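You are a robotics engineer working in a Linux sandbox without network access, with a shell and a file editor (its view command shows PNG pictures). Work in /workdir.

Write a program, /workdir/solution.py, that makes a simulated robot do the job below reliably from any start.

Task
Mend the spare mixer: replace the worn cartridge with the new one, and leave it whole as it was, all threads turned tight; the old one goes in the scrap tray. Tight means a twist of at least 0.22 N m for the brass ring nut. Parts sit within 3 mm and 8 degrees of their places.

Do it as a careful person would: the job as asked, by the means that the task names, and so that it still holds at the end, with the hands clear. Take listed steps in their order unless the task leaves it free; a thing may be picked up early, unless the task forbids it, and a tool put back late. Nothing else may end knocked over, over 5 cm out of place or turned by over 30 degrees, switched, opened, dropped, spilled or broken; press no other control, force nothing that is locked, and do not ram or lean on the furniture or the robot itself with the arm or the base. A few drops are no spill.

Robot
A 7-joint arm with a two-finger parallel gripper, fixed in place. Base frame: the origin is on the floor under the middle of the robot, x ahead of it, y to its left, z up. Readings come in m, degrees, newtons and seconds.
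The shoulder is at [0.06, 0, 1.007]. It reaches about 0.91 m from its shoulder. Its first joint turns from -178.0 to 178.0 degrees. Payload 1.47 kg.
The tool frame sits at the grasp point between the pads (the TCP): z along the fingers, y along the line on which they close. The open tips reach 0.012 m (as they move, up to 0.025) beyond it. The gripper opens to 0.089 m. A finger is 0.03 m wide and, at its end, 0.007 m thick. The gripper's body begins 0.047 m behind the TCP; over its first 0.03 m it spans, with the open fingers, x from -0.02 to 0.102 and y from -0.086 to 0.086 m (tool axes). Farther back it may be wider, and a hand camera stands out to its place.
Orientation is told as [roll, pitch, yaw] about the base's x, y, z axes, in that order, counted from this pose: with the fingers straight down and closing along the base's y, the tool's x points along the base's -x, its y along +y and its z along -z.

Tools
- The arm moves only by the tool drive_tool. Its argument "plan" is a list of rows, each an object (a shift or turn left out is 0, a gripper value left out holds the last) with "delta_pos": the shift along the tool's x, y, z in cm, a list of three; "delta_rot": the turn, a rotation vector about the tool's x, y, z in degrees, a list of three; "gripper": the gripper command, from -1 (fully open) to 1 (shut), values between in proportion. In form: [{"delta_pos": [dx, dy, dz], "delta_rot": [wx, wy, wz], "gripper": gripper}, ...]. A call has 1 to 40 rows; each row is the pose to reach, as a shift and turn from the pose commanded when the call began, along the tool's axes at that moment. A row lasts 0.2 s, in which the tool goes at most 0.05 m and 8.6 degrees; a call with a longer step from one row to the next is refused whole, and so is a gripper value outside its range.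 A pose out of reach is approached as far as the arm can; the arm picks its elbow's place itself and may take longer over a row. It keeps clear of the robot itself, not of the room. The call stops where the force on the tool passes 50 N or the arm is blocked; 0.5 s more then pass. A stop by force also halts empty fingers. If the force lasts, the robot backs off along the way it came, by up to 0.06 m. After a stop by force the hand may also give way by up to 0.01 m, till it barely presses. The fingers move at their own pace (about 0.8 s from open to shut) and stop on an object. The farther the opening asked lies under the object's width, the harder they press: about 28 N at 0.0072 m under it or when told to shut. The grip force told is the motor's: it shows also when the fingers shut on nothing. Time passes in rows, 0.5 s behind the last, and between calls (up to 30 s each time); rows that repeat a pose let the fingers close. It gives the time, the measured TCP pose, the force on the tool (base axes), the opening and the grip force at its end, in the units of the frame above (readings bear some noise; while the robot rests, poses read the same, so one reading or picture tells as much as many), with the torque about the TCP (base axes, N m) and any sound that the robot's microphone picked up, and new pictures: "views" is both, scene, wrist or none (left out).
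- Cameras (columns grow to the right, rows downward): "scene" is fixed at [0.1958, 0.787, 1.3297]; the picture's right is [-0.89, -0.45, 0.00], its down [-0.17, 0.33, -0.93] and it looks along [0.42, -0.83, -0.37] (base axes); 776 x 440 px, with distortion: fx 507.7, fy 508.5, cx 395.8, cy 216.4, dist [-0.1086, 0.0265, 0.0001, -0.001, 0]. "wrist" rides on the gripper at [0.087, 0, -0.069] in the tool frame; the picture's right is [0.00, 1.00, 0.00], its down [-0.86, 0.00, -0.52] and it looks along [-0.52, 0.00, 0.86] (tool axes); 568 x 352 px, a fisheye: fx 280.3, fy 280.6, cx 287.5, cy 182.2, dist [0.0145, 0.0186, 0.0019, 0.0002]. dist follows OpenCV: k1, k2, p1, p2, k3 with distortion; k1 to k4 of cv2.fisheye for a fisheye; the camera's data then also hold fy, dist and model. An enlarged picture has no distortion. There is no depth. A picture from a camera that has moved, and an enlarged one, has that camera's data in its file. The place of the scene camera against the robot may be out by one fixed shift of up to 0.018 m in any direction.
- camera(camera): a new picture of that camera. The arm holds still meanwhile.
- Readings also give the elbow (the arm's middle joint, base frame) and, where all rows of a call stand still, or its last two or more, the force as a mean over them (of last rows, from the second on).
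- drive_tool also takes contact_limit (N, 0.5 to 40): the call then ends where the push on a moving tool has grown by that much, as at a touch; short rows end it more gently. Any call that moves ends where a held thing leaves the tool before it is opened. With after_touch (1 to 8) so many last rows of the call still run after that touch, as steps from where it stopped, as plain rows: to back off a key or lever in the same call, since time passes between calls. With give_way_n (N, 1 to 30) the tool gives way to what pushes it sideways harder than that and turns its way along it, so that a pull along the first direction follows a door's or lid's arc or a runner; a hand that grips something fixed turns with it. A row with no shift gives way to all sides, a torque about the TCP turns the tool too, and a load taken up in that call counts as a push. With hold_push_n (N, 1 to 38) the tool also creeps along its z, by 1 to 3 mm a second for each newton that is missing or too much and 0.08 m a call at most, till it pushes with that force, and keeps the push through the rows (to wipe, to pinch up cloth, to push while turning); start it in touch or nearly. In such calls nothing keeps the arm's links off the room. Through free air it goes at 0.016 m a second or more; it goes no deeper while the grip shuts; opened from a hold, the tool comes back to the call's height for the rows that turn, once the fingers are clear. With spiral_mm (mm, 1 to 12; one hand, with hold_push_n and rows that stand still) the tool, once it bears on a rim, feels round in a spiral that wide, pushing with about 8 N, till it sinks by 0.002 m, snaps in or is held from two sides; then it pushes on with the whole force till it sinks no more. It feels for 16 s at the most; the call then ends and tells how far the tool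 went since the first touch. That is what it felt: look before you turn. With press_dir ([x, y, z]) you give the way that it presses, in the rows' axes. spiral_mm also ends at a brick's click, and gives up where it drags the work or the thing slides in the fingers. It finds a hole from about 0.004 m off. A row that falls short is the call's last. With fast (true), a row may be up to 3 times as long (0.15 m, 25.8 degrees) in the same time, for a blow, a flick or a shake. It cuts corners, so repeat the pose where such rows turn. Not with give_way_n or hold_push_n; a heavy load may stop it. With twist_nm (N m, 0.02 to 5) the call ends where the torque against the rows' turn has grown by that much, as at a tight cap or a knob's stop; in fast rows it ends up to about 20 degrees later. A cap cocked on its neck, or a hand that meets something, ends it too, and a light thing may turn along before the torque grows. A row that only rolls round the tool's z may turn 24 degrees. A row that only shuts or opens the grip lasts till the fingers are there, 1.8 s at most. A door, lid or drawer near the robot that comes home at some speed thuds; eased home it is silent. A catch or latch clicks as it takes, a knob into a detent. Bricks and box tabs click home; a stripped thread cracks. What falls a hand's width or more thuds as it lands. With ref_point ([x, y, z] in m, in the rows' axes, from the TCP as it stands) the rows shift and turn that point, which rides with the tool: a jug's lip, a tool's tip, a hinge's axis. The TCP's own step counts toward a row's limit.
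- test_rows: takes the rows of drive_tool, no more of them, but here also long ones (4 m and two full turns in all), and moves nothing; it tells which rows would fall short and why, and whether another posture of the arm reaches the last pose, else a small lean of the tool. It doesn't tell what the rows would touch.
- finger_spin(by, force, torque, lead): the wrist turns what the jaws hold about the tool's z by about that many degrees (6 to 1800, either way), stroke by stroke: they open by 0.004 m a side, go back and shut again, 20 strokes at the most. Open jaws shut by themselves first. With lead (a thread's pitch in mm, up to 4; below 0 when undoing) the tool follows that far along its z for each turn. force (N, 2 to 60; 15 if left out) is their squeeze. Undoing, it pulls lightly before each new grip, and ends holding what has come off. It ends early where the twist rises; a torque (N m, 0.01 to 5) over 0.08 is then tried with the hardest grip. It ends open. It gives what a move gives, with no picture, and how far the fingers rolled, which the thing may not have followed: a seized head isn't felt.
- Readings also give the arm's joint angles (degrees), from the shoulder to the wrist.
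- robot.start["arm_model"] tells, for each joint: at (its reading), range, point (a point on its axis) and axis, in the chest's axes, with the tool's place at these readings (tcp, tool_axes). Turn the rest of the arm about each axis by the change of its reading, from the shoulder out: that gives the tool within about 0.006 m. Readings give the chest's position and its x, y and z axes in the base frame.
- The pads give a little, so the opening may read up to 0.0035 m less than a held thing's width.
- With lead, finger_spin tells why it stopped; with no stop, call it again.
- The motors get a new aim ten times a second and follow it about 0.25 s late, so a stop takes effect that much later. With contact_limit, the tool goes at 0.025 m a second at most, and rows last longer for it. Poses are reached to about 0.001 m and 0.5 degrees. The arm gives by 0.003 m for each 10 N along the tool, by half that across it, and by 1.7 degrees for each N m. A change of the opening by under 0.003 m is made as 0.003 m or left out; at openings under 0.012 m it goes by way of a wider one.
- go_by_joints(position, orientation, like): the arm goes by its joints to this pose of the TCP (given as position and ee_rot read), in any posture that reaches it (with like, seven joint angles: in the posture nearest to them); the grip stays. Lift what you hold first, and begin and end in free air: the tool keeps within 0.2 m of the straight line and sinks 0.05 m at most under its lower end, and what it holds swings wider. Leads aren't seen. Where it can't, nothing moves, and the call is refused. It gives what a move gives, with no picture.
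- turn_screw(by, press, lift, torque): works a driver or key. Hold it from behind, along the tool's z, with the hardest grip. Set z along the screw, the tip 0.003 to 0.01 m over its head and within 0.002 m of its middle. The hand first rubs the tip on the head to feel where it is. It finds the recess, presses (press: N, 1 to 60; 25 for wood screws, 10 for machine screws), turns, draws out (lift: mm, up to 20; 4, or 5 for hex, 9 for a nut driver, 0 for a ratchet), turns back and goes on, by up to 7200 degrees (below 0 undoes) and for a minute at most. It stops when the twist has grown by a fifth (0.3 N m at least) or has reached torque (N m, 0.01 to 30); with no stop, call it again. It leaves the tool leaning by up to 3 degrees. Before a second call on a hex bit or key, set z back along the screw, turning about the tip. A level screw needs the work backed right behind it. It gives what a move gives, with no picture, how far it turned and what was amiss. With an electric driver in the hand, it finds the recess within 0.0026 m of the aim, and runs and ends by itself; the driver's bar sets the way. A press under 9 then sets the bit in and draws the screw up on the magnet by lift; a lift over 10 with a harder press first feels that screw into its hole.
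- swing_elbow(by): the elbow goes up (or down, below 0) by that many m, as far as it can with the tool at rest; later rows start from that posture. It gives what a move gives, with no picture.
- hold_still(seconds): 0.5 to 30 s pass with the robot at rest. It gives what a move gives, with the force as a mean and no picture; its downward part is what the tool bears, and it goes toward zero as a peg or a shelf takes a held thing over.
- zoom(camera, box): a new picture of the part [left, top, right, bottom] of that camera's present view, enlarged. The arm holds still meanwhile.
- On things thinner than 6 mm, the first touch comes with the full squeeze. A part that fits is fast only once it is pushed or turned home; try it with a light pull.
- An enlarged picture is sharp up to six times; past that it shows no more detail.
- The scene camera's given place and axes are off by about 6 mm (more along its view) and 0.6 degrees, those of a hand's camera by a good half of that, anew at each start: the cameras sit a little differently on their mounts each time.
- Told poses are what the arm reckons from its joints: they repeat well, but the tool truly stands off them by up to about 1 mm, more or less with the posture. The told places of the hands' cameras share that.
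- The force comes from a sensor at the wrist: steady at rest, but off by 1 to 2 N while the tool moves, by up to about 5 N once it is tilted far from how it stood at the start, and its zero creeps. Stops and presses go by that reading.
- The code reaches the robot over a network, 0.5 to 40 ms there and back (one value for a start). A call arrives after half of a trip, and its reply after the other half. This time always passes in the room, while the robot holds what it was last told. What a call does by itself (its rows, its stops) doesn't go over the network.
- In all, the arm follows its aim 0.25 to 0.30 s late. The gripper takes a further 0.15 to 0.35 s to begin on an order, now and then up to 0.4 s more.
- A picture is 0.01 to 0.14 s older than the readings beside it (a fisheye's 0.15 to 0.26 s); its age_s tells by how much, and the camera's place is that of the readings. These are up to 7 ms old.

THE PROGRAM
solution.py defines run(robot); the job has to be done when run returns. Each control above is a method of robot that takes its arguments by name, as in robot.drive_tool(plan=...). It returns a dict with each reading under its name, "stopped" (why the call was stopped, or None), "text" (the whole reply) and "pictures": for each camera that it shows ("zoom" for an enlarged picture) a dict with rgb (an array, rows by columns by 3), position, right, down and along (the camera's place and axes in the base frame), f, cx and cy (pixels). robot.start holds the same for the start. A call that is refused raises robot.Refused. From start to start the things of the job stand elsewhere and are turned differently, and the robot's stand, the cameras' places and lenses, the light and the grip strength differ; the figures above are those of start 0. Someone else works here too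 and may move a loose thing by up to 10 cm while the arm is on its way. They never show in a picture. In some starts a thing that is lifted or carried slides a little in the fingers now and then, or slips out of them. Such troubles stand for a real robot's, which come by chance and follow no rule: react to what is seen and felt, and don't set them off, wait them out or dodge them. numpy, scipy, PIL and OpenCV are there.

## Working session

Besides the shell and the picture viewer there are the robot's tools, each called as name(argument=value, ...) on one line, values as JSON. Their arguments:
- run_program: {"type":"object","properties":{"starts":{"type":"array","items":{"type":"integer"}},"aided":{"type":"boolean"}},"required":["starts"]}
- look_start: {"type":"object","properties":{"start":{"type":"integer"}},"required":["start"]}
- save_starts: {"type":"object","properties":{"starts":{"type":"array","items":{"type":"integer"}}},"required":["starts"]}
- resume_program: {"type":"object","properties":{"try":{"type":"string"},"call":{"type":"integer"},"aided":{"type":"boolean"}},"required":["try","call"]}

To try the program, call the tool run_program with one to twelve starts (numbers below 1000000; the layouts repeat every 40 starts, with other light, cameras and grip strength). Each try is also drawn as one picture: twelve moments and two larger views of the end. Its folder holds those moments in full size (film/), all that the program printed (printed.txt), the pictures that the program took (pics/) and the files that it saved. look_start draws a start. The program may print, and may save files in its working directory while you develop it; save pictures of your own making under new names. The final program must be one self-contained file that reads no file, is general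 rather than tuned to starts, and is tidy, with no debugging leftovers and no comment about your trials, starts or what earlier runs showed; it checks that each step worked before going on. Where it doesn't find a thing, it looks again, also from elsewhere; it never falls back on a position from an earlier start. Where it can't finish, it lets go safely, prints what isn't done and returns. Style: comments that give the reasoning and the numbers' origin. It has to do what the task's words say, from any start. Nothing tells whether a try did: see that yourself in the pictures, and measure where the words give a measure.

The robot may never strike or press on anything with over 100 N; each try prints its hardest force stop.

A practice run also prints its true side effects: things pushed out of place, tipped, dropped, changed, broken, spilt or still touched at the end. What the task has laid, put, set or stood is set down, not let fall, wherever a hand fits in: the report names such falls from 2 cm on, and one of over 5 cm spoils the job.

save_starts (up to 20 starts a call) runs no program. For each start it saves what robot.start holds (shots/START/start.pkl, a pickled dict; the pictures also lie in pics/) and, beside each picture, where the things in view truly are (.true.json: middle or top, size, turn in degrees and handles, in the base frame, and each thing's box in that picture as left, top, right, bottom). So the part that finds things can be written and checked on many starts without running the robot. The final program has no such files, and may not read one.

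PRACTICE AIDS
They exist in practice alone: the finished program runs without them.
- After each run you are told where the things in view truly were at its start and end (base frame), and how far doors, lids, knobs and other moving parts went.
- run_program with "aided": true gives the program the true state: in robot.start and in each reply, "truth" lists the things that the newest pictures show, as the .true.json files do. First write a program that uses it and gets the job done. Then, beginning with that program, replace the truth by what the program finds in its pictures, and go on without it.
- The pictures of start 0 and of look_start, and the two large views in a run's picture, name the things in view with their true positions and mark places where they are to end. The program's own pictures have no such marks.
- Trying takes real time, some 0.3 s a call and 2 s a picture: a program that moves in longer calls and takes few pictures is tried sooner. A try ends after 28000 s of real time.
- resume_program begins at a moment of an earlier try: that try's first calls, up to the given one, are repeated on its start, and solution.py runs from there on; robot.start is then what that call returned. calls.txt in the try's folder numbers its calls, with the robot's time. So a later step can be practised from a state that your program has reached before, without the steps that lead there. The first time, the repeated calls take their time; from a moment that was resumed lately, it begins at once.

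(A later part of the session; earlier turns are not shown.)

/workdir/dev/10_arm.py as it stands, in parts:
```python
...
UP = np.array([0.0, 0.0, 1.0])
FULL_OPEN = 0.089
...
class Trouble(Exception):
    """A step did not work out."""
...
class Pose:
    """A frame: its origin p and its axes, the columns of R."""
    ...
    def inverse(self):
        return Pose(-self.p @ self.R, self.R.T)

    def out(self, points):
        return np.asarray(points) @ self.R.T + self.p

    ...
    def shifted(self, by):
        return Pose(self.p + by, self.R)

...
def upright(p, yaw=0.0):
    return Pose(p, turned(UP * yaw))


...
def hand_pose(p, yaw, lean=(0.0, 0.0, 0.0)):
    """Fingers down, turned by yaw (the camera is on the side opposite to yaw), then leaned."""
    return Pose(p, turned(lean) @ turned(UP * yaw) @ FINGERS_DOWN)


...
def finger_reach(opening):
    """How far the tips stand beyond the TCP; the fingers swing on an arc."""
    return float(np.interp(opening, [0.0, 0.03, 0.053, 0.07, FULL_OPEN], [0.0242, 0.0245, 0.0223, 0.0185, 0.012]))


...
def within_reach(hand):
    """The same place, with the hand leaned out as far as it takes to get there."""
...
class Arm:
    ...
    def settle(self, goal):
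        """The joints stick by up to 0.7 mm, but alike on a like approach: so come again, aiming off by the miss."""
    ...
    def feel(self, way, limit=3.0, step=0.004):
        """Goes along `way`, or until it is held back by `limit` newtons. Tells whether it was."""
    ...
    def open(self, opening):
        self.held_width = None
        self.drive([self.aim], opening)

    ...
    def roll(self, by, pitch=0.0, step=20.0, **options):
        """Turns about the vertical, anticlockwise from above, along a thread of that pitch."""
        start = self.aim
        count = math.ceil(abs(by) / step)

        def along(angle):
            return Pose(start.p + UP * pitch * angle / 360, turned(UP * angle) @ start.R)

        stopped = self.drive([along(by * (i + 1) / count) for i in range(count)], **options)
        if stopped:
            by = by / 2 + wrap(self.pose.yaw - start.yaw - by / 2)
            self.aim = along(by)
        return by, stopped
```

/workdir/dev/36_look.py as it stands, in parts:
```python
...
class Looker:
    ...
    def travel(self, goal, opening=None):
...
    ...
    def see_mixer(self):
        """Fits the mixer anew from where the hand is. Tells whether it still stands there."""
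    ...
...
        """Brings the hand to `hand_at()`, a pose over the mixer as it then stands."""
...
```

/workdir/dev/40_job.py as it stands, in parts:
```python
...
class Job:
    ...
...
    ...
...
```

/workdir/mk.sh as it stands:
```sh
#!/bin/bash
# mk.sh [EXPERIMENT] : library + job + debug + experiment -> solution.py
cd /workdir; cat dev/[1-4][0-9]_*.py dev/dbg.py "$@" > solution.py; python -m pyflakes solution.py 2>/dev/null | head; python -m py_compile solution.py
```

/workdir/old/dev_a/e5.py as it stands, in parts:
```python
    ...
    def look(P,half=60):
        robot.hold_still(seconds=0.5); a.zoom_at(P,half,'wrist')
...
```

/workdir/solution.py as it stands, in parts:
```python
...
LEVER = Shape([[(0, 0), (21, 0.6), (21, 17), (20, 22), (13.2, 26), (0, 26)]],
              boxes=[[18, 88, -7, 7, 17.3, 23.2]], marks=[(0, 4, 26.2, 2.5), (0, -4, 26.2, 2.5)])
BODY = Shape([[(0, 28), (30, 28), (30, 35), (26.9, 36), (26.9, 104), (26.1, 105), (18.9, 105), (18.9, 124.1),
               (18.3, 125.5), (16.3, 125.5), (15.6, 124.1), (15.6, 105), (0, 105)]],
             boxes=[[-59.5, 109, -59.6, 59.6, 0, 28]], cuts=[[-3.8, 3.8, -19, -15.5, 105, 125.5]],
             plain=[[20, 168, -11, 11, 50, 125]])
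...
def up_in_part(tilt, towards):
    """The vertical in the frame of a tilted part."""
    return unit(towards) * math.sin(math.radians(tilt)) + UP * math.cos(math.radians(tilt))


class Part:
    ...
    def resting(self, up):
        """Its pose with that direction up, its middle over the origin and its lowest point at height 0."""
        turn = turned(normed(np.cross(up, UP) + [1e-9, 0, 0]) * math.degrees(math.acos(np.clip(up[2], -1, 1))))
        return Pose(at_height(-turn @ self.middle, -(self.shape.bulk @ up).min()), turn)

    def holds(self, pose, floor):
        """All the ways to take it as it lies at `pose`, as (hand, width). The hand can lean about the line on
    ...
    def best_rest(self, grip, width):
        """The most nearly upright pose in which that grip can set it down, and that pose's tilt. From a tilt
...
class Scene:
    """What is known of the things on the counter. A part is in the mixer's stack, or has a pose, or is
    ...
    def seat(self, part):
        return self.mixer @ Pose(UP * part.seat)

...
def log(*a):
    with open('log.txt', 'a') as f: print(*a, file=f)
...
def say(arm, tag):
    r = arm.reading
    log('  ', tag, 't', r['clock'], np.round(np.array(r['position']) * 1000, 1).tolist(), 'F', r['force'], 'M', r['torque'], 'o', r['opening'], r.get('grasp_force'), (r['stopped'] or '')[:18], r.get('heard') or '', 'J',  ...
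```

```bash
        """A pose for the part on bare counter: near the mixer, far from the edge, with room for the hand
        now and, to look at it and fetch it, later. None if there is no such place."""
        known, boxes = self.bulk([part]), hand_boxes(width, width + GAP)
        places = CELLS[::7, ::7].reshape(-1, 2)
        to_known, to_clutter = (cKDTree(np.r_[points[:, :2], [[9, 9]]]).query(places)[0] for points in (known, self.clutter))
        space = np.minimum(cv2.distanceTransform(self.bare.astype(np.uint8), cv2.DIST_L2, 5)[cell_of(places)] * CELL, to_known)
        far = np.linalg.norm(places - SHOULDER[:2], axis=-1)
        worth = (2 * np.minimum(self.inland[cell_of(places)], 0.14) + 2 * np.minimum(space, 0.085) + np.minimum(to_clutter, 0.13)
                 - 0.5 * np.linalg.norm(places - self.mixer.p[:2], axis=-1) - 2 * np.maximum(far - 0.6, 0))
        usable = (space > 0.045) & (far > 0.36) & (far < 0.66)
        options = []
        for index in np.flatnonzero(usable)[np.argsort(-worth[usable])]:
            for yaw in range(0, 360, 30):
                pose = upright(at_height(places[index], self.level), yaw) @ rest
                hand, own = pose @ grip, pose.out(part.shape.bulk)[:, :2]
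                if reaches(hand.shifted(UP * 0.04)) and wrist_strain(hand) < 135 and self.bare[cell_of(own)].mean() > 0.9:
                    apart = min(cKDTree(own).query(known[::3, :2])[0].min(), 0.04)
                    if apart > 0.015 and self.room(hand, boxes, known) > 0.018:
                        options.append((worth[index] + 2 * self.merit(hand, boxes, known) + 2 * apart, pose))
            if len(options) > 40:
                break
        return max(options, key=lambda option: option[0], default=(0, None))[1]
EOF
cat > dev/36_look.py <<'EOF'


CROSSING = 0.22  # The TCP's least height over the counter on its ways: the tips pass 15 mm over the mixer.
SEEN = 0.35  # Share of a thing's edges that must show; there are 0.5 to 0.8 where it is, under 0.2 elsewhere.
OPEN_HAND = hand_boxes(0, FULL_OPEN)


class Looker:
    """Takes the camera round and keeps the scene up to date."""

    def __init__(self, arm, scene):
        self.arm, self.scene, self.eye = arm, scene, Eye(arm)
        self.bearings = []
        self.load = None  # (part, its pose in the hand)

    def in_hand(self):
        """What the fingers hold, as something that hides other things."""
        return [(self.load[0].shape, self.arm.pose @ self.load[1])] if self.arm.held_width else []

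    def travel(self, goal, opening=None):
        """Up, across and down, unless the goal is right here. It goes as high as the things on the way ask."""
        arm, scene = self.arm, self.scene
        arm.aim = start = arm.pose
        corners = []
        if np.linalg.norm((goal.p - start.p)[:2]) > 0.02 or np.linalg.norm(turn_of(goal.R @ start.R.T)) > 25:
            known = scene.bulk()
            boxes = hand_boxes(0, max(arm.opening, opening or 0),
                               self.load[1].out(self.load[0].shape.bulk) if arm.held_width else None)
            for height in scene.level + CROSSING + np.arange(0, 0.14, 0.03):
                ends = [within_reach(Pose(at_height(end.p, max(end.p[2], height)), end.R)) for end in (start, goal)]
                if all(scene.room(hand, boxes, known) > 0.008 for hand in arm.line(*ends, 0.04)):
                    break
            corners = [end for end, own in zip(ends, (start, goal)) if end.p[2] > own.p[2] + 0.003]
            if height > scene.level + CROSSING + 0.001: log("  crossing", round(height - scene.level, 2))  #dbg
        arm.move(*corners, goal, opening=opening)

    def hover(self, point, wrist):
        """The open hand with its tips 28 mm over a point, or as much higher as it takes to be clear."""
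        known = self.scene.bulk()
        for up in np.arange(0.04, 0.28, 0.03):
            hand = within_reach(hand_pose(point + UP * up, bearing(point) + 180 + wrist))
            if self.scene.room(hand, OPEN_HAND, known) > 0.012:
                break
        return hand

    def lookouts(self, point):
        """Hand poses over a point: the nearest and roomiest, then in turn those that show it most differently."""
        known = self.scene.bulk()
        hands = {wrist: self.hover(point, wrist) for wrist in range(-120, 121, 30)}
        merits = {wrist: self.scene.merit(hand, OPEN_HAND, known) - 0.3 * hand.p[2] for wrist, hand in hands.items()}
        chosen = []
        for _ in range(4):
            chosen.append(max(merits, key=lambda w: merits[w] + 0.0003 * min([abs(w - c) for c in chosen], default=0)))
            del merits[chosen[-1]]
        return [hands[wrist] for wrist in chosen]

    def overview(self, bearings):
        """Wide pictures from over the counter's front; leaning out by 30 degrees makes the camera look straight down."""
        views = []
        if self.scene.level and self.arm.pose.p[2] < self.scene.level + 0.29:
            self.arm.rise(self.scene.level + 0.3 - self.arm.pose.p[2])
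        for towards in bearings:
            place = at_height(SHOULDER + unit(towards) * 0.44, 1.2)
            self.arm.swing(hand_pose(place, towards + 180, leaned_out(place, 30)))
            views.append(self.eye.wide())
        return views

    def spot_mixer(self, views):
        """The board is the yellow-brown patch; the mixer stands 25 mm off its middle, towards either end."""
        scene, options = self.scene, []
        for board in patches(views, scene.level + 0.028, (0, 3, -3), (0.168, 0.119)):
            for yaw in (board.yaw, board.yaw + 180):
                poses = [upright(at_height(board.p, scene.level) - 0.025 * unit(yaw), yaw + by) for by in (-5, 0, 5)]
                found = [best[0] for best in (search([view], scene.whole, poses, (18, 18, 0)) for view in views) if best]
                if found:
                    options.append((np.mean([score for score, _ in found]), poses[1]))
        score, pose = max(options, key=lambda option: option[0], default=(0, None))
        log("spot mixer", round(score, 2), ps(pose))  #dbg
        return pose if score > 0.22 else None

    def spot_cartridges(self, views):
        return [at_height(blue.p, self.scene.level)
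                for blue in patches(views, self.scene.level + 0.025, (-0.7, 0, 0.7), (0.035, 0.035))]

    def spot_trays(self, views):
        return [red.shifted(-UP * 0.02) for red in patches(views, self.scene.level + 0.02, (0.9, -0.9, 0), (0.08, 0.08))]

    def survey(self):
        """Finds the counter, the mixer, the new cartridge and the tray, and maps the free room."""
        scene, views, self.bearings = self.scene, [], []
        for bearings in ([32, 8, -18], [-42, -5, 20, 55]):
            views += self.overview(bearings)
            self.bearings += bearings
            scene.level = counter_height(views)
            scene.mixer = self.spot_mixer(views)
            if scene.mixer:
                break
        else:
            raise Trouble("the mixer is not to be seen")
        views += self.calibrate()
        scene.new.pose, scene.tray = Pose(self.spot_cartridges(views)[0]), self.spot_trays(views)[0]
        scene.chart(views)
        log("survey", ps(scene.new.pose), ps(scene.tray)); showmap(scene, views)  #dbg

    def round_mixer(self, height):
        """Takes the hand to four sides of the mixer's top in turn."""
        for wrist in (-120, -40, 40, 120):
            self.travel(self.hover(self.scene.mixer.out(UP * height), wrist), FULL_OPEN)
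            yield self.eye.wide()

    def calibrate(self):
        """The camera sits some millimetres off its told place, which the cartridge's seat does not allow for.
        Seen from four sides, the mixer seems to go round with the hand by just that error. Only the error along
        the fingers does not show so: a touch on the lever gives it."""
        scene, eye = self.scene, self.eye
        wide, close, seeming = [], [], []
        for view in self.round_mixer(scene.mixer_top):
            poses = [scene.mixer @ upright(np.zeros(3), by) for by in (-8, -4, 0, 4, 8)]
            pose, score = match([view], scene.whole, poses, (30, 30, 0), (5, 5, 8, 0, 0, 4))
            log("  seems", ps(pose), round(score, 2))  #dbg
            if score < SEEN / 2:
                raise Trouble("the mixer is not where it was seen")
            wide.append(view)
            seeming.append(pose)
            close.append(eye.close(pose.out(UP * 0.16), 0.05))
        terms = np.concatenate([np.hstack([np.eye(3), -view.hand.R[:, :2]]) for view in wide])
        solved = np.linalg.lstsq(terms, np.concatenate([pose.p for pose in seeming]), rcond=None)[0]
        eye.mount = eye.mount.shifted([*solved[3:], 0])
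        pose = upright(solved[:3], heading(sum(pose.R[:, 0] for pose in seeming)))
        pose, score = fit(wide + close, scene.whole, pose, (3, 3, 5, 0, 0, 2), 2 * MM, mount_slack=(3, 3, 0, 0.5, 0.5, 0.5))
        log("calibrated", ps(pose), round(score, 2), ps(eye.told_mount.inverse() @ eye.mount))  #dbg
        if score < SEEN:
            eye.mount = eye.told_mount
            raise Trouble("the views of the mixer do not agree")
        scene.mixer = pose
        error = self.touch(scene.lever, 12 * MM)
        eye.mount = eye.mount.shifted([0, 0, -error])
        scene.mixer, score = fit(wide + close, scene.whole, pose.shifted(UP * error), (1, 1, 0, 0, 0, 1), 0.5 * MM,
                                 mount_slack=(1, 1, 1, 0.3, 0.3, 0.3))
        scene.level, eye.doubt = scene.mixer.p[2], MM
        log("touched", round(error / MM, 1), ps(scene.mixer), round(score, 2), np.round((eye.mount.p - eye.told_mount.p) / MM, 2), np.round(turn_of(eye.mount.R @ eye.told_mount.R.T), 2))  #dbg
        show(close[:1], scene.whole, scene.mixer, "calib")  #dbg
        return wide

    def touch(self, part, opening, start=0.012):
        """Feels down onto a part on the mixer with the finger tips, and tells how far it stands over its seat."""
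        arm, mixer = self.arm, self.scene.mixer
        landing = mixer.out(UP * (part.seat + part.top + finger_reach(opening)))
        hand = min((hand_pose(landing + UP * start, mixer.yaw + by) for by in (0, 180)), key=wrist_strain)
        self.travel(within_reach(hand.shifted(UP * 0.004)), opening)
        arm.settle(within_reach(hand))
        if not arm.feel(-UP * (start + 0.012), step=0.002):
            raise Trouble("the fingers did not find the %s on the mixer" % part.name)
        return arm.pose.p[2] - landing[2]

    def see_mixer(self):
        """Fits the mixer anew from where the hand is. Tells whether it still stands there."""
        scene, eye = self.scene, self.eye
        views = [eye.close(scene.mixer.out(UP * (scene.mixer_top - 0.025)), 0.05), eye.wide(rested=True)]
        pose, score = fit(views, scene.whole, scene.mixer, (2, 2, 0, 0, 0, 2), others=self.in_hand())
        log("see mixer", ps(pose), round(score, 2)); show(views[:1], scene.whole, pose, "mixer", self.in_hand())  #dbg
        if score > SEEN:
            scene.mixer = pose
        return score > SEEN

    def find_mixer(self):
        """For a mixer that has been moved: looks from higher up, then from two sides."""
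        scene = self.scene
        pose = self.spot_mixer(self.overview([bearing(scene.mixer.p) + by for by in (-18, 0, 18)]))
        if pose:
            scene.mixer, views = pose, []
            for wrist in (-60, 60):
                self.travel(self.hover(pose.out(UP * 0.21), wrist))
                views.append(self.eye.wide())
            poses = [pose @ upright(np.zeros(3), by) for by in range(-9, 10, 3)]
            pose, score = match(views, scene.whole, poses, (25, 25, 0), (4, 4, 0, 0, 0, 3), others=self.in_hand())
            log("find mixer", ps(pose), round(score, 2))  #dbg
            if score > SEEN:
                scene.mixer = pose
                return
        raise Trouble("the mixer is not to be seen")

    def go_over_mixer(self, hand_at, opening=None):
        """Brings the hand to `hand_at()`, a pose over the mixer as it then stands."""
        self.travel(within_reach(hand_at()), opening)
        if not self.see_mixer():
            self.find_mixer()
            self.travel(within_reach(hand_at()), opening)
            if not self.see_mixer():
                raise Trouble("the mixer does not look as it should")

    def rib_side(self, views, pose):
        """The stem is square; only the rib tells which way a cartridge faces. Returns its pose, if that shows."""
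        options = []
        for by in (0, 90, 180, 270):
            option, support = fit(views, [(CARTRIDGE, 0)], pose @ upright(np.zeros(3), by), (0, 0, 0, 0, 0, 4))[0], []
            for view in views:
                points, tangents = visible_edges(view, [(CARTRIDGE, 0)], option)
                rib = points[:, 1] < -15.5 * MM
                if rib.any():
                    pixels, normals = image_edges(view, option.out(points[rib]), tangents[rib] @ option.R.T)
                    support += list(np.clip(view.support(pixels, normals, 0.3 * MM / view.pixel_size(pose.p)), -1, 1))
            options.append((sum(support) / (len(support) + 20), option))
        options.sort(key=lambda option: -option[0])
        log("  rib", [round(float(o[0]), 2) for o in options], ps(options[0][1]))  #dbg
        return options[0][1] if options[0][0] > max(0.35, options[1][0] + 0.2) else None

    def see_standing(self, part):
        """Looks whether the part still stands within 20 mm of its pose, from as many sides as it takes."""
        near, views, others = upright(at_height(part.pose.p, self.scene.level), part.pose.yaw), [], self.scene.solids([part])
        turns = (0,) if part.round else range(-12, 13, 6) if part.shape is LEVER else range(0, 90, 10)
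        poses = [near @ upright(np.zeros(3), by) for by in turns]
        for hand in self.lookouts(near.out(UP * part.top)):
            self.travel(hand, FULL_OPEN)
            views.append(self.eye.close(near.out(UP * part.top / 2), 0.05))
            pose, score = match(views, part.thing, poses, (20, 20, 0), (3, 3, 0, 0, 0, 0 if part.round else 5), others=others)
            log("see", part.name, ps(pose), round(score, 2)); pose and show(views[-1:], part.thing, pose, "part", others)  #dbg
            if score > SEEN:
                part.pose = self.rib_side(views, pose) if part is self.scene.new else pose
                if part.pose:
                    return
            elif len(views) > 1:
                break
        part.pose, part.last_place = None, near.p
        raise Trouble("the %s does not stand where it did" % part.name)

    def look_at(self, point):
        """Two enlarged pictures of what is round a point, taken from well over it."""
        views = []
        for hand in self.lookouts(point + UP * 0.07)[:2]:
            self.travel(hand, FULL_OPEN)
            views.append(self.eye.close(point + UP * 0.02, 0.075))
        return views

    def recognise(self, part, views, point, askew):
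        """Tries the part in the ways it can lie flat at that point, or else askew on something there.
        Returns the best pose that does not run through other things, and its share of edges."""
        if part.shape is LEVER:
            lies = [(0, 0), (180, 0), (90, 99), (90, -99)]  # On its side, the handle slopes by 9 degrees.
            if askew:
                lies += [(tilt, towards) for tilt in (20, 40, 60, 140, 160) for towards in (0, 180)]
                lies += [(tilt, towards) for tilt in (25, 90, 155) for towards in (-70, 70)]
        else:
            lies = [(tilt, 0) for tilt in ((0, 20, 40, 65, 90, 115, 140, 160, 180) if askew else (0, 90, 180))]
        best, others = (None, 0.0), self.scene.solids([part])
        for tilt, towards in lies:
            rest = part.resting(up_in_part(tilt, towards))
            if askew:
                rest = rest.shifted(UP * 0.015 - rest.out(UP * part.top / 2))
            yaws = (0,) if part.round and tilt % 180 == 0 else range(0, 360, 9 if part.shape is LEVER else 15)
            pose, score = match(views, part.thing, [upright(point, yaw) @ rest for yaw in yaws],
                                (20, 20, 20) if askew else (30, 30, 0), (4, 4, 4 if askew else 2, 8, 8, 8))
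            if score > best[1]:
                own = pose.out(part.shape.bulk)
                inside = sum(shape.solid(place.into(own)).mean() for shape, place in others)
                twin = any(shape is part.shape and np.linalg.norm(place.p - pose.p) < 0.015 for shape, place in others)
                if inside < 0.1 and not twin and own[:, 2].min() > self.scene.level - 0.004:
                    best = pose, score
        log("recognise", part.name, np.round(point / MM), askew, ps(best[0]), round(best[1], 2)); best[0] and show(views, part.thing, best[0], "lost")  #dbg
        return best

    def hiding_places(self, part):
        """Where a missing part may be, as (point, whether it would lie askew): where it was last, where the
        counter is no longer bare, on the mixer's board and in the tray."""
        scene = self.scene
        if np.linalg.norm((part.last_place - scene.mixer.p)[:2]) < 0.06:
            yield scene.mixer.out(UP * (scene.mixer_top - 0.015)), True
        yield scene.floor_under(part.last_place), False
        views = self.overview(self.bearings)
        views += self.round_mixer(scene.mixer_top + 0.04)
        now = bare_counter(views, scene.level, scene.mixer.out([0.025, 0, 0]))
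        changed = scene.bare & ~now & (scene.inland > 0.005)
        changed[changed] = cKDTree(scene.bulk()[:, :2]).query(CELLS[changed])[0] > 0.012
        far = np.linalg.norm(CELLS - part.last_place[:2], axis=-1)
        weight = blur(cv2.morphologyEx(changed.astype(np.uint8), cv2.MORPH_OPEN, disc(6 * MM)), 15 * MM)
        places = [at_height(CELLS[cell], scene.level) for cell in peaks((weight > 0.15) * weight / (far + 0.3), 0.06, 5)]
        log("changed", [np.round(p / MM)[:2].tolist() for p in places]); showmap(scene, views, changed)  #dbg
        if part is scene.new:
            places += self.spot_cartridges(views)
        places += [scene.mixer.out([x, y, 0.028]) for x in (-0.035, 0.025, 0.085) for y in (-0.035, 0.035)]
        for place in places + [scene.tray.out(UP * 0.004)]:
            if np.linalg.norm(place - SHOULDER) < 0.87:
                yield place, False

    def find_missing(self, part):
        """Goes through the hiding places; what lies flat nowhere may lie askew. A find must stand a second look."""
        def finds():
            looked = []
            for point, askew in self.hiding_places(part):
                views = self.look_at(point)
                yield self.recognise(part, views, point, askew)
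                looked += [] if askew else [(views, point)]
            for views, point in looked:
                yield self.recognise(part, views, point, True)

        for pose, score in finds():
            if score > SEEN:
                views = self.look_at(pose.out(part.middle) - UP * 0.02)
                pose, score = fit(views, part.thing, pose, (3, 3, 3, 5, 5, 5), others=self.scene.solids([part]))
                log("second look", ps(pose), round(score, 2)); show(views, part.thing, pose, "second")  #dbg
                if score > SEEN + 0.05:
                    part.pose = pose
                    return
        raise Trouble("the %s is not to be seen" % part.name)

    def see_tray(self, near):
        """Looks for the tray near a pose. Returns its pose, or None."""
        self.travel(self.lookouts(near.out(UP * 0.09))[0])
        views, thing = [self.eye.close(near.p, 0.08)], [(TRAY, 0.0)]
        poses = [near @ upright(np.zeros(3), by) for by in range(0, 90, 6)]
        for score, pose in search(views, thing, poses, (25, 25, 0), others=self.in_hand())[:1]:
            log("see tray", ps(pose), round(score, 2)); show(views, thing, pose, "tray")  #dbg
            if score > 0.45:
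                return fit(views, thing, pose, (5, 5, 0, 0, 0, 5), others=self.in_hand())[0]
        return None

    def find_tray(self):
        scene = self.scene
        pose = self.see_tray(scene.tray)
        if not pose:
            for near in self.spot_trays(self.overview([bearing(scene.tray.p) + by for by in (-15, 15)])):
                pose = pose or self.see_tray(near)
        if not pose:
            raise Trouble("the scrap tray is not to be seen")
        scene.tray = pose

    def see_held(self):
        """Finds the part's pose in the hand anew. It may have slid and turned between the pads, but not across them."""
        part, held = self.load
        view = self.eye.close((self.arm.pose @ held).out(UP * part.top / 2), 0.045)
        hand, pose = view.hand, view.hand @ held
        pivot = hand.out([0, 0, 0.01])
        poses = [Pose(pivot, turned(hand.R[:, 1] * by)) @ pose.shifted(-pivot) for by in range(-20, 21, 4)]
        pose, score = match([view], part.thing, poses, (14, 0, 14), (4, 0.5, 4, 0, 5, 0), hand.R, tries=3)
        if score < SEEN:
            raise Trouble("the %s does not show in the fingers" % part.name)
        log("see held", part.name, np.round(((hand.inverse() @ pose).p - held.p) / MM, 1), np.round(turn_of((hand.inverse() @ pose).R @ held.R.T), 1), round(score, 2)); show([view], part.thing, pose, "held")  #dbg
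        self.load = part, hand.inverse() @ pose
EOF
cat > dev/40_job.py <<'EOF'


PITCH = 1.5 * MM  # of the ring nut's thread
STROKE = 250  # degrees; the last joint stays 50 degrees off both its ends
STANDING = Pose(np.zeros(3))


class Job:
    """Does one step at a time, always that which the state of the scene calls for."""

    def __init__(self, robot):
        self.arm, self.scene = Arm(robot), Scene()
        self.look = Looker(self.arm, self.scene)
        self.rest = STANDING  # how the held part is to be set down
        self.scrapped = self.checked = False
        self.failures = 0  # in a row
        self.chance = np.random.default_rng(0)

    @property
    def part(self):
        return self.look.load[0]

    @property
    def grip(self):
        return self.look.load[1].inverse()

    def whim(self):
        """After a failure, a nearly as good way may be picked instead of the same one again."""
        return self.chance.random() * 0.008 * self.failures

    def choose_grip(self, part, pose, goal=None):
        """The grip from above that suits the part at `pose`, and at `goal` where that fixes its turn."""
        scene, boxes, options = self.scene, hand_boxes(part.width, part.width + GAP), []
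        on_mixer = part in scene.stack
        known = scene.bulk([BODY] + scene.stack if on_mixer else [part])
        for turn in part.turns:
            for pitch in (0, 8, -8, 16, -16, 24, -24):
                grip = part.grip(turn, pitch)
                hands = [pose @ grip] + ([goal @ grip] if goal else [])
                if all(reaches(hand.shifted(UP * 0.03)) for hand in hands):
                    if on_mixer or scene.room(hands[0], boxes, known) > 0.004 and max(map(wrist_strain, hands)) < 160:
                        merit = scene.merit(hands[0], boxes, known) + sum(scene.merit(h, boxes, known[:0]) for h in hands[1:])
                        options.append((merit - 0.002 * abs(pitch) + self.whim(), grip))
                    break
        return max(options, key=lambda option: option[0], default=(0, None))[1]

    def close_on(self, part, pose, grip, width, exact=False):
        """Brings the fingers round the part, along their length, and shuts them."""
        arm, hand = self.arm, pose @ grip
        back = -hand.R[:, 2]
        way = finger_reach(width) - grip.into(part.shape.bulk)[:, 2].min()
        self.look.travel(within_reach(hand.shifted(back * (way + 0.01))), width + GAP)
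        arm.move(hand.shifted(back * (way + 0.002)))
        if arm.feel(-back * (way - 0.002), limit=5, step=0.005):
            raise Trouble("the fingers met something on their way round the " + part.name)
        if exact:
            arm.settle(hand)
        else:
            arm.move(hand, step=0.002)
        arm.shut_on(width)
        say(arm, "grip " + part.name)  #dbg
        held = arm.pose.inverse() @ pose
        held.p[1] = grip.inverse().p[1]  # the fingers centre it
        self.look.load, self.rest = (part, held), STANDING

    def lift(self):
        """Draws the gripped part straight up; a push fit lets go within 6 mm."""
        arm, scene, part = self.arm, self.scene, self.part
        part.pose, part.home = None, False
        scene.stack = [other for other in scene.stack if other is not part]
        for _ in range(2):
            arm.rise(0.006, step=0.002)
        say(arm, "lifted")  #dbg
        if arm.reading["force"][2] < -10:
            arm.rise(-0.012)
            self.let_go()
            raise Trouble("the %s does not come away" % part.name)
        arm.rise(0.018, step=0.01)

    def let_go(self):
        """Opens the fingers and draws them back along their length, until they are clear of the part."""
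        arm, part = self.arm, self.part
        part.last_place = (arm.pose @ self.look.load[1]).out(part.middle)
        way = finger_reach(arm.held_width) - self.look.load[1].out(part.shape.bulk)[:, 2].min() + 0.015
        arm.open(arm.held_width + GAP)
        arm.move(within_reach(arm.aim.shifted(-arm.aim.R[:, 2] * way)), step=0.015)

    def set_down(self, pose):
        """Lowers the held part until it bears, at about `pose`, and lets go. It may have slid 15 mm in the fingers."""
        arm, part, hand = self.arm, self.part, pose @ self.grip
        self.look.travel(within_reach(hand.shifted(UP * 0.03)))
        arm.move(hand.shifted(UP * 0.02))
        if not arm.feel(-UP * 0.028):
            raise Trouble("nothing bears the " + part.name)
        say(arm, "set down %s, off by %.1f" % (part.name, (arm.pose.p - hand.p)[2] / MM))  #dbg
        self.let_go()
        part.pose = pose if pose.tilt < 5 else None

    def park(self):
        pose = self.scene.parking(self.part, self.grip, self.arm.held_width, self.rest)
        if not pose:
            raise Trouble("there is no free place for the " + self.part.name)
        self.set_down(pose)

    def shift(self, part):
        """Takes a part that lies, leans or stands badly to a free place, and turns it as far towards upright as
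        the hand can: a quarter turn at most, so that one on its head needs two goes."""
        scene, pose, options = self.scene, part.pose, []
        known = scene.bulk([part])
        for hand, width in part.holds(pose, max(scene.level, pose.out(part.shape.bulk)[:, 2].min())):
            boxes, grip = hand_boxes(width, width + GAP), pose.inverse() @ hand
            before = hand.shifted(-hand.R[:, 2] * 0.05)
            way = [hand, before, hand.shifted(UP * 0.04), before.shifted(UP * 0.06)]
            if reaches(way[0]) and reaches(way[2]) and wrist_strain(hand) < 150:
                rest, tilt = part.best_rest(grip, width)
                if rest and min(clearance(step, boxes, known) for step in way) > 1.5 * MM:
                    merit = min(scene.merit(step, boxes, known) for step in way[:2])
                    # A wide grip near the part's middle is the surest.
                    merit -= 0.2 * np.linalg.norm(grip.out([0, 0, 0.012]) - UP * part.top / 2)
                    options.append((merit - 0.0005 * tilt - 0.0001 * (180 - hand.tilt) + self.whim(), grip, width, rest))
        for merit, grip, width, rest in sorted(options, key=lambda option: -option[0])[:12]:
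            if scene.parking(part, grip, width, rest):
                log("shift", part.name, len(options), round(merit, 3), "w", width, "hand", ps(pose @ grip), "to tilt", round(rest.tilt), "hand tilt", round((rest @ grip).tilt))  #dbg
                part.pose, part.last_place = None, pose.out(part.middle)
                self.close_on(part, pose, grip, width)
                self.rest = rest
                self.lift()
                return self.park()
        if part is scene.worn and scene.in_tray(pose.out(part.middle)):
            self.scrapped = True
        else:
            part.pose, part.last_place = None, pose.out(part.middle)
            raise Trouble("the fingers cannot get at the " + part.name)

    def fetch(self, part):
        """Picks up a part that stands on the counter. Tells whether it did; else it has made room for that."""
        self.look.see_standing(part)
        keyed = part in (self.scene.new, self.scene.lever)
        grip = self.choose_grip(part, part.pose, self.scene.seat(part) if keyed else None)
        if grip:
            self.close_on(part, part.pose, grip, part.width)
            self.lift()
        else:
            self.shift(part)
        return bool(grip)

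    def take_off(self, part):
        scene = self.scene
        if part is scene.nut:
            self.unscrew()
        else:
            grip = self.choose_grip(part, scene.seat(part))
            if not grip:
                raise Trouble("the mixer is out of reach")
            up = UP * (scene.mixer_top + 0.04 - part.seat - grip.p[2])
            self.look.go_over_mixer(lambda: (scene.seat(part) @ grip).shifted(up), FULL_OPEN)
            self.close_on(part, scene.seat(part), grip, part.width, exact=True)
        self.lift()
        if part is scene.worn:
            self.into_tray()
        else:
            self.park()

    def into_tray(self):
        scene = self.scene
        self.look.find_tray()
        known, boxes = scene.bulk([TRAY]), hand_boxes(scene.worn.width, scene.worn.width + GAP)
        poses = [upright(scene.tray.out(UP * 0.004), turn) for turn in ANY_TURN]
        self.set_down(max(poses, key=lambda pose: reaches(pose @ self.grip) + scene.merit(pose @ self.grip, boxes, known)))
        self.scrapped = True

    def scrap(self):
        if self.fetch(self.scene.worn):
            self.into_tray()

    def hand_for_seat(self, height):
        """The hand that holds its part upright, `height` over the counter on the mixer's axis."""
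        pose = self.scene.mixer @ Pose(UP * height)
        hands = [pose @ upright(np.zeros(3), turn) @ self.grip for turn in (ANY_TURN if self.part.round else (0,))]
        return max(hands, key=lambda hand: reaches(hand) - wrist_strain(hand) / 360)

    def over_seat(self):
        return (self.arm.pose @ self.look.load[1]).p[2] - self.scene.level - self.part.seat

    def put_on(self, part):
        """Lowers the part onto the mixer. One that lands on a rim is lifted, measured and aimed anew; only
        after that does the hand feel round for the way in, since this can drag the loose mixer along."""
        arm, scene, look = self.arm, self.scene, self.look
        if not self.fetch(part):
            return
        entry = scene.mixer_top
        for feeling in ({}, {}, {"spiral_mm": 2}, {"spiral_mm": 3}):
            look.go_over_mixer(lambda: self.hand_for_seat(entry + 0.022))
            look.see_held()
            arm.settle(self.hand_for_seat(entry + 0.004))
            arm.feel(-UP * (entry + 0.008 - part.seat), step=0.003)
            say(arm, "lowered to %.1f" % (self.over_seat() / MM))  #dbg
            if self.over_seat() > part.play:
                arm.push(6, rows=10, **feeling)
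                say(arm, "pushed to %.1f" % (self.over_seat() / MM))  #dbg
            if self.over_seat() < part.play:
                self.let_go()
                scene.stack.append(part)
                return
            arm.rise(entry + 0.022 - part.seat - self.over_seat(), step=0.01)
        raise Trouble("the %s does not go into its place" % part.name)

    def nut_grip(self, wrist):
        seat = self.scene.seat(self.scene.nut)
        point = seat.out(self.scene.nut.grip(0).p)
        return seat.inverse() @ hand_pose(point, bearing(point) + 180 + wrist)

    def grip_nut(self, wrist, raised):
        scene, nut = self.scene, self.scene.nut
        up = UP * (scene.mixer_top + 0.01 - nut.seat)
        self.look.go_over_mixer(lambda: (scene.seat(nut) @ self.nut_grip(wrist)).shifted(up), nut.width + GAP)
        self.close_on(nut, scene.seat(nut).shifted(UP * raised), self.nut_grip(wrist), nut.width, exact=True)

    def regrip_nut(self, by):
        self.arm.open(self.scene.nut.width + GAP)
        self.arm.roll(by)
        self.arm.shut_on(self.scene.nut.width)

    def unscrew(self):
        """The thread is a good three turns long; from then on a light pull tells whether the nut is free."""
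        arm = self.arm
        self.grip_nut(-STROKE / 2, 0)
        for count in range(1, 10):
            done, _ = arm.roll(STROKE, PITCH)
            say(arm, "stroke %.0f" % done)  #dbg
            if count * STROKE > 1200:
                start = arm.aim
                if not arm.feel(UP * 0.008, limit=6, step=0.002):
                    return
                arm.move(start)
            self.regrip_nut(-done)
        raise Trouble("the ring nut does not come free")

    def tighten(self):
        """Runs the nut down until the twist rises, then turns on in small steps. A single twist reading is
        off by up to 0.15 N m, so the mean of four counts; 0.4 N m is well over the 0.22 asked, and under
        the 0.5 at which the mixer would turn on the counter."""
        arm, rises = self.arm, 0
        self.grip_nut(STROKE / 2, 4.8 * MM)
        for _ in range(10):
            done, stopped = arm.roll(-STROKE, PITCH, step=12, twist_nm=0.15)
            say(arm, "stroke %.0f" % done)  #dbg
            self.regrip_nut(-done)
            if stopped:
                twists = []
                while len(twists) < 4 or len(twists) < 14 and np.mean(twists[-4:]) < 0.4:
                    arm.roll(-3, step=1)
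                    twists.append(arm.reading["torque"][2])
                log("twists", twists)  #dbg
                if np.mean(twists[-4:]) > 0.28:
                    return self.let_go()
                rises += 1
                if rises == 3:
                    break
                self.regrip_nut(3 * len(twists))
        raise Trouble("the ring nut does not get tight")

    def drive_home(self, part):
        """Tightens the nut, or presses any other part down with the finger tips, and measures how it sits then.
        Dome and lever snap on at 15 to 22 N. A part that stays high is taken off for a new try."""
        arm, scene = self.arm, self.scene
        opening = {scene.new: 0.0, scene.nut: 0.03, scene.dome: 0.026, scene.lever: 0.012}[part]
        if part is scene.nut:
            self.tighten()
        else:
            self.look.go_over_mixer(lambda: Pose(scene.mixer.out(UP * (scene.mixer_top + 0.045)), self.look.lookouts(
                scene.mixer.out(UP * scene.mixer_top))[0].R), FULL_OPEN) if self.failures else None
        high = self.look.touch(part, opening)
        for force in () if part is scene.nut else (8, 15) if part is scene.new else (26, 36):
            if high > 0.6 * MM or force == 26:
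                arm.push(force)
                say(arm, "press from %.1f" % (high / MM))  #dbg
                high = self.look.touch(part, opening, start=0.004)
        log("home", part.name, round(high / MM, 1))  #dbg
        arm.rise(0.02)
        part.home = abs(high) < 2 * MM
        if not part.home:
            self.take_off(part)
            raise Trouble("the %s does not sit right" % part.name)

    def check(self):
        """A last look: the mixer is whole, and the worn cartridge is in the tray."""
        scene, look = self.scene, self.look
        look.go_over_mixer(lambda: look.hover(scene.mixer.out(UP * scene.mixer_top), 0), FULL_OPEN)
        look.find_tray()
        scene.worn.pose, scene.worn.last_place = None, scene.tray.p
        self.scrapped = False
        look.find_missing(scene.worn)
        self.scrapped = self.checked = scene.in_tray(scene.worn.pose.out(scene.worn.middle))

    def next_step(self):
        """What is to be done next, in words, and the call that does it; None when all is done."""
        scene = self.scene
        if scene.bare is None:
            return "finding the things", self.look.survey
        if self.arm.held_width:
            return "setting down the " + self.part.name, self.park
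        for part in scene.parts:
            if part not in scene.stack and not (part is scene.worn and self.scrapped):
                if not part.pose:
                    return "finding the " + part.name, lambda: self.look.find_missing(part)
                if part.pose.tilt > 10 or part.pose.p[2] > scene.level + 0.006 or scene.in_tray(part.pose.p):
                    return "standing up the " + part.name, lambda: self.shift(part)
        top = scene.stack[-1] if scene.stack else None
        if scene.worn in scene.stack:
            return "taking off the " + top.name, lambda: self.take_off(top)
        if not self.scrapped:
            return "scrapping the worn cartridge", self.scrap
        if top and not top.home:
            return "fastening the " + top.name, lambda: self.drive_home(top)
        for part in (scene.new, scene.nut, scene.dome, scene.lever):
            if part not in scene.stack:
                return "putting on the " + part.name, lambda: self.put_on(part)
        return None if self.checked else ("checking the work", self.check)

    def get_clear(self, trouble):
        """After a failed step: lets go of what still sits on the mixer, and backs out with empty fingers."""
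        arm = self.arm
        arm.aim = arm.pose
        if isinstance(trouble, Dropped):
            self.part.last_place = arm.pose.p
        if arm.held_width and self.part in self.scene.stack:
            self.let_go()
        elif not arm.held_width:
            arm.open(min(FULL_OPEN, max(arm.opening, self.part.width if self.look.load else 0) + GAP))
            arm.move(within_reach(arm.aim.shifted(-arm.aim.R[:, 2] * 0.04)), step=0.015)

    def work(self):
        """Returns None when the job is done, else the step that it got stuck at."""
        for _ in range(60):
            step = self.next_step()
            if not step or self.failures > 4:
                break
            try:
                log("STEP", step[0], self.arm.reading["clock"])  #dbg
                step[1]()
                self.failures = 0
            except (Trouble, self.arm.robot.Refused) as trouble:
                say(self.arm, "TROUBLE %s" % trouble)  #dbg
                print("%s: %s" % (step[0], trouble))
                self.failures += 1
                try:
                    self.get_clear(trouble)
                except Trouble:
                    self.arm.aim = self.arm.pose
        return step and step[0]


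def run(robot):
    job = Job(robot)
    stuck = job.work()
    print("not done, stuck at " + stuck if stuck else "done")
    job.look.overview([bearing(job.arm.pose.p)])
EOF
python - <<'EOF'
p='/workdir/dev/dbg.py'; s=open(p).read()
s=s.replace("def showmap(scene, views):","def showmap(scene, views, changed=None):")
s=s.replace("    cv2.imwrite('map_%03d.jpg'","    if changed is not None: im[changed] = (255, 0, 0)\n    cv2.imwrite('map_%03d.jpg'")
open(p,'w').write(s)
EOF
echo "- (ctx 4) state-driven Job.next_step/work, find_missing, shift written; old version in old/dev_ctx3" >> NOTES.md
./mk.sh
```

```text
(no output)
```

```bash
cd /workdir && python - <<'EOF'
p='dev/40_job.py'; s=open(p).read()
old=s[s.index("        else:\n            self.look.go_over_mixer(lambda: Pose(scene.mixer.out"):s.index("        high = self.look.touch(part, opening)\n")]
s=s.replace(old,'''        else:
            self.look.go_over_mixer(lambda: self.look.touching(part, opening).shifted(UP * 0.025), FULL_OPEN)
''')
s=s.replace('''                part.pose, part.last_place = None, pose.out(part.middle)
                self.close_on(part, pose, grip, width)
''','''                try:
                    self.close_on(part, pose, grip, width)
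                finally:
                    part.pose, part.last_place = None, pose.out(part.middle)
''')
s=s.replace("        self.failures = 0  # in a row\n","        self.failures = 0  # of the step at hand\n")
old=s[s.index("        for _ in range(60):\n            step = self.next_step()"):s.index("                try:\n                    self.get_clear")]
s=s.replace(old,'''        failed = []
        for _ in range(70):
            step = self.next_step()
            self.failures = failed.count(step and step[0])
            if not step or self.failures > 5:
                break
            try:
                log("STEP", step[0], self.arm.reading["clock"])  #dbg
                step[1]()
            except (Trouble, self.arm.robot.Refused) as trouble:
                say(self.arm, "TROUBLE %s" % trouble)  #dbg
                print("%s: %s" % (step[0], trouble))
                failed.append(step[0])
''')
open(p,'w').write(s)
p='dev/36_look.py'; s=open(p).read()
old=s[s.index("    def touch(self"):s.index("    def see_mixer(self")]
s=s.replace(old,'''    def touching(self, part, opening):
        """The hand whose finger tips just touch the top of a part that sits on the mixer."""
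        mixer = self.scene.mixer
        point = mixer.out(UP * (part.seat + part.top + finger_reach(opening)))
        return min((hand_pose(point, mixer.yaw + by) for by in (0, 180)), key=wrist_strain)

    def touch(self, part, opening, start=0.012):
        """Feels down onto a part on the mixer, and tells how far it stands over its seat."""
        arm, hand = self.arm, self.touching(part, opening)
        self.travel(within_reach(hand.shifted(UP * (start + 0.004))), opening)
        arm.settle(within_reach(hand.shifted(UP * start)))
        if not arm.feel(-UP * (start + 0.012), step=0.002):
            raise Trouble("the fingers did not find the %s on the mixer" % part.name)
        return arm.pose.p[2] - hand.p[2]

''')
open(p,'w').write(s)
p='dev/10_arm.py'; s=open(p).read()
s=s.replace("        count = math.ceil(abs(by) / step)\n","        count = max(1, math.ceil(abs(by) / step))\n")
open(p,'w').write(s)
EOF
./mk.sh; cat > tmp/t_holds.py <<'EOF'
import sys; sys.path.insert(0,'/workdir')
import time, collections
from solution import *
sc=Scene()
for part in sc.parts[:4]:
    lies=[(0,0),(180,0),(90,99),(90,-99),(60,180)] if part.shape is LEVER else [(0,0),(90,0),(180,0)]
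    for t,tw in lies:
        pose=upright([0.5,0,0.865],30)@part.resting(up_in_part(t,tw))
        t0=time.time(); c=collections.Counter()
        for hand,w in part.holds(pose,0.865):
            rest,tilt=part.best_rest(pose.inverse()@hand,w)
            c[(round(w*1000),tilt if rest else None)]+=1
        print(part.name,t,tw,dict(c),round(time.time()-t0,2), len(part.shape.bulk))
print(len(BODY.bulk))
EOF
python tmp/t_holds.py
```

```text
lever 0 0 {(42, 0): 12, (14, 0): 14} 0.01 249
lever 180 0 {(42, 90): 3, (42, 180): 23, (14, 90): 1, (14, 180): 1} 0.02 249
lever 90 99 {(26, 90): 25, (26, 40): 3, (6, 40): 6, (6, 90): 7} 0.02 249
lever 90 -99 {(26, 90): 25, (26, 40): 3, (6, 90): 7, (6, 40): 6} 0.02 249
lever 60 180 {(42, None): 26, (42, 0): 1, (42, 40): 1, (14, None): 2, (14, 0): 6, (26, 90): 14, (26, None): 12, (26, 40): 2, (6, 90): 4, (6, None): 2} 0.04 249
dome 0 0 {(54, 0): 270} 0.11 262
dome 90 0 {(54, 90): 38, (54, 0): 4, (47, 90): 14} 0.03 262
dome 180 0 {(54, 90): 162, (54, 180): 216} 0.21 262
ring nut 0 0 {(46, 0): 270} 0.1 210
ring nut 90 0 {(46, 90): 40, (46, 0): 2, (30, 90): 14} 0.03 210
ring nut 180 0 {(46, 90): 72, (46, 180): 198} 0.15 210
worn cartridge 0 0 {(30, 0): 342} 0.13 245
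worn cartridge 90 0 {(30, 90): 36, (30, 0): 6, (64, 90): 14} 0.03 245
worn cartridge 180 0 {(30, 180): 369, (30, 90): 9} 0.22 245
2098
```

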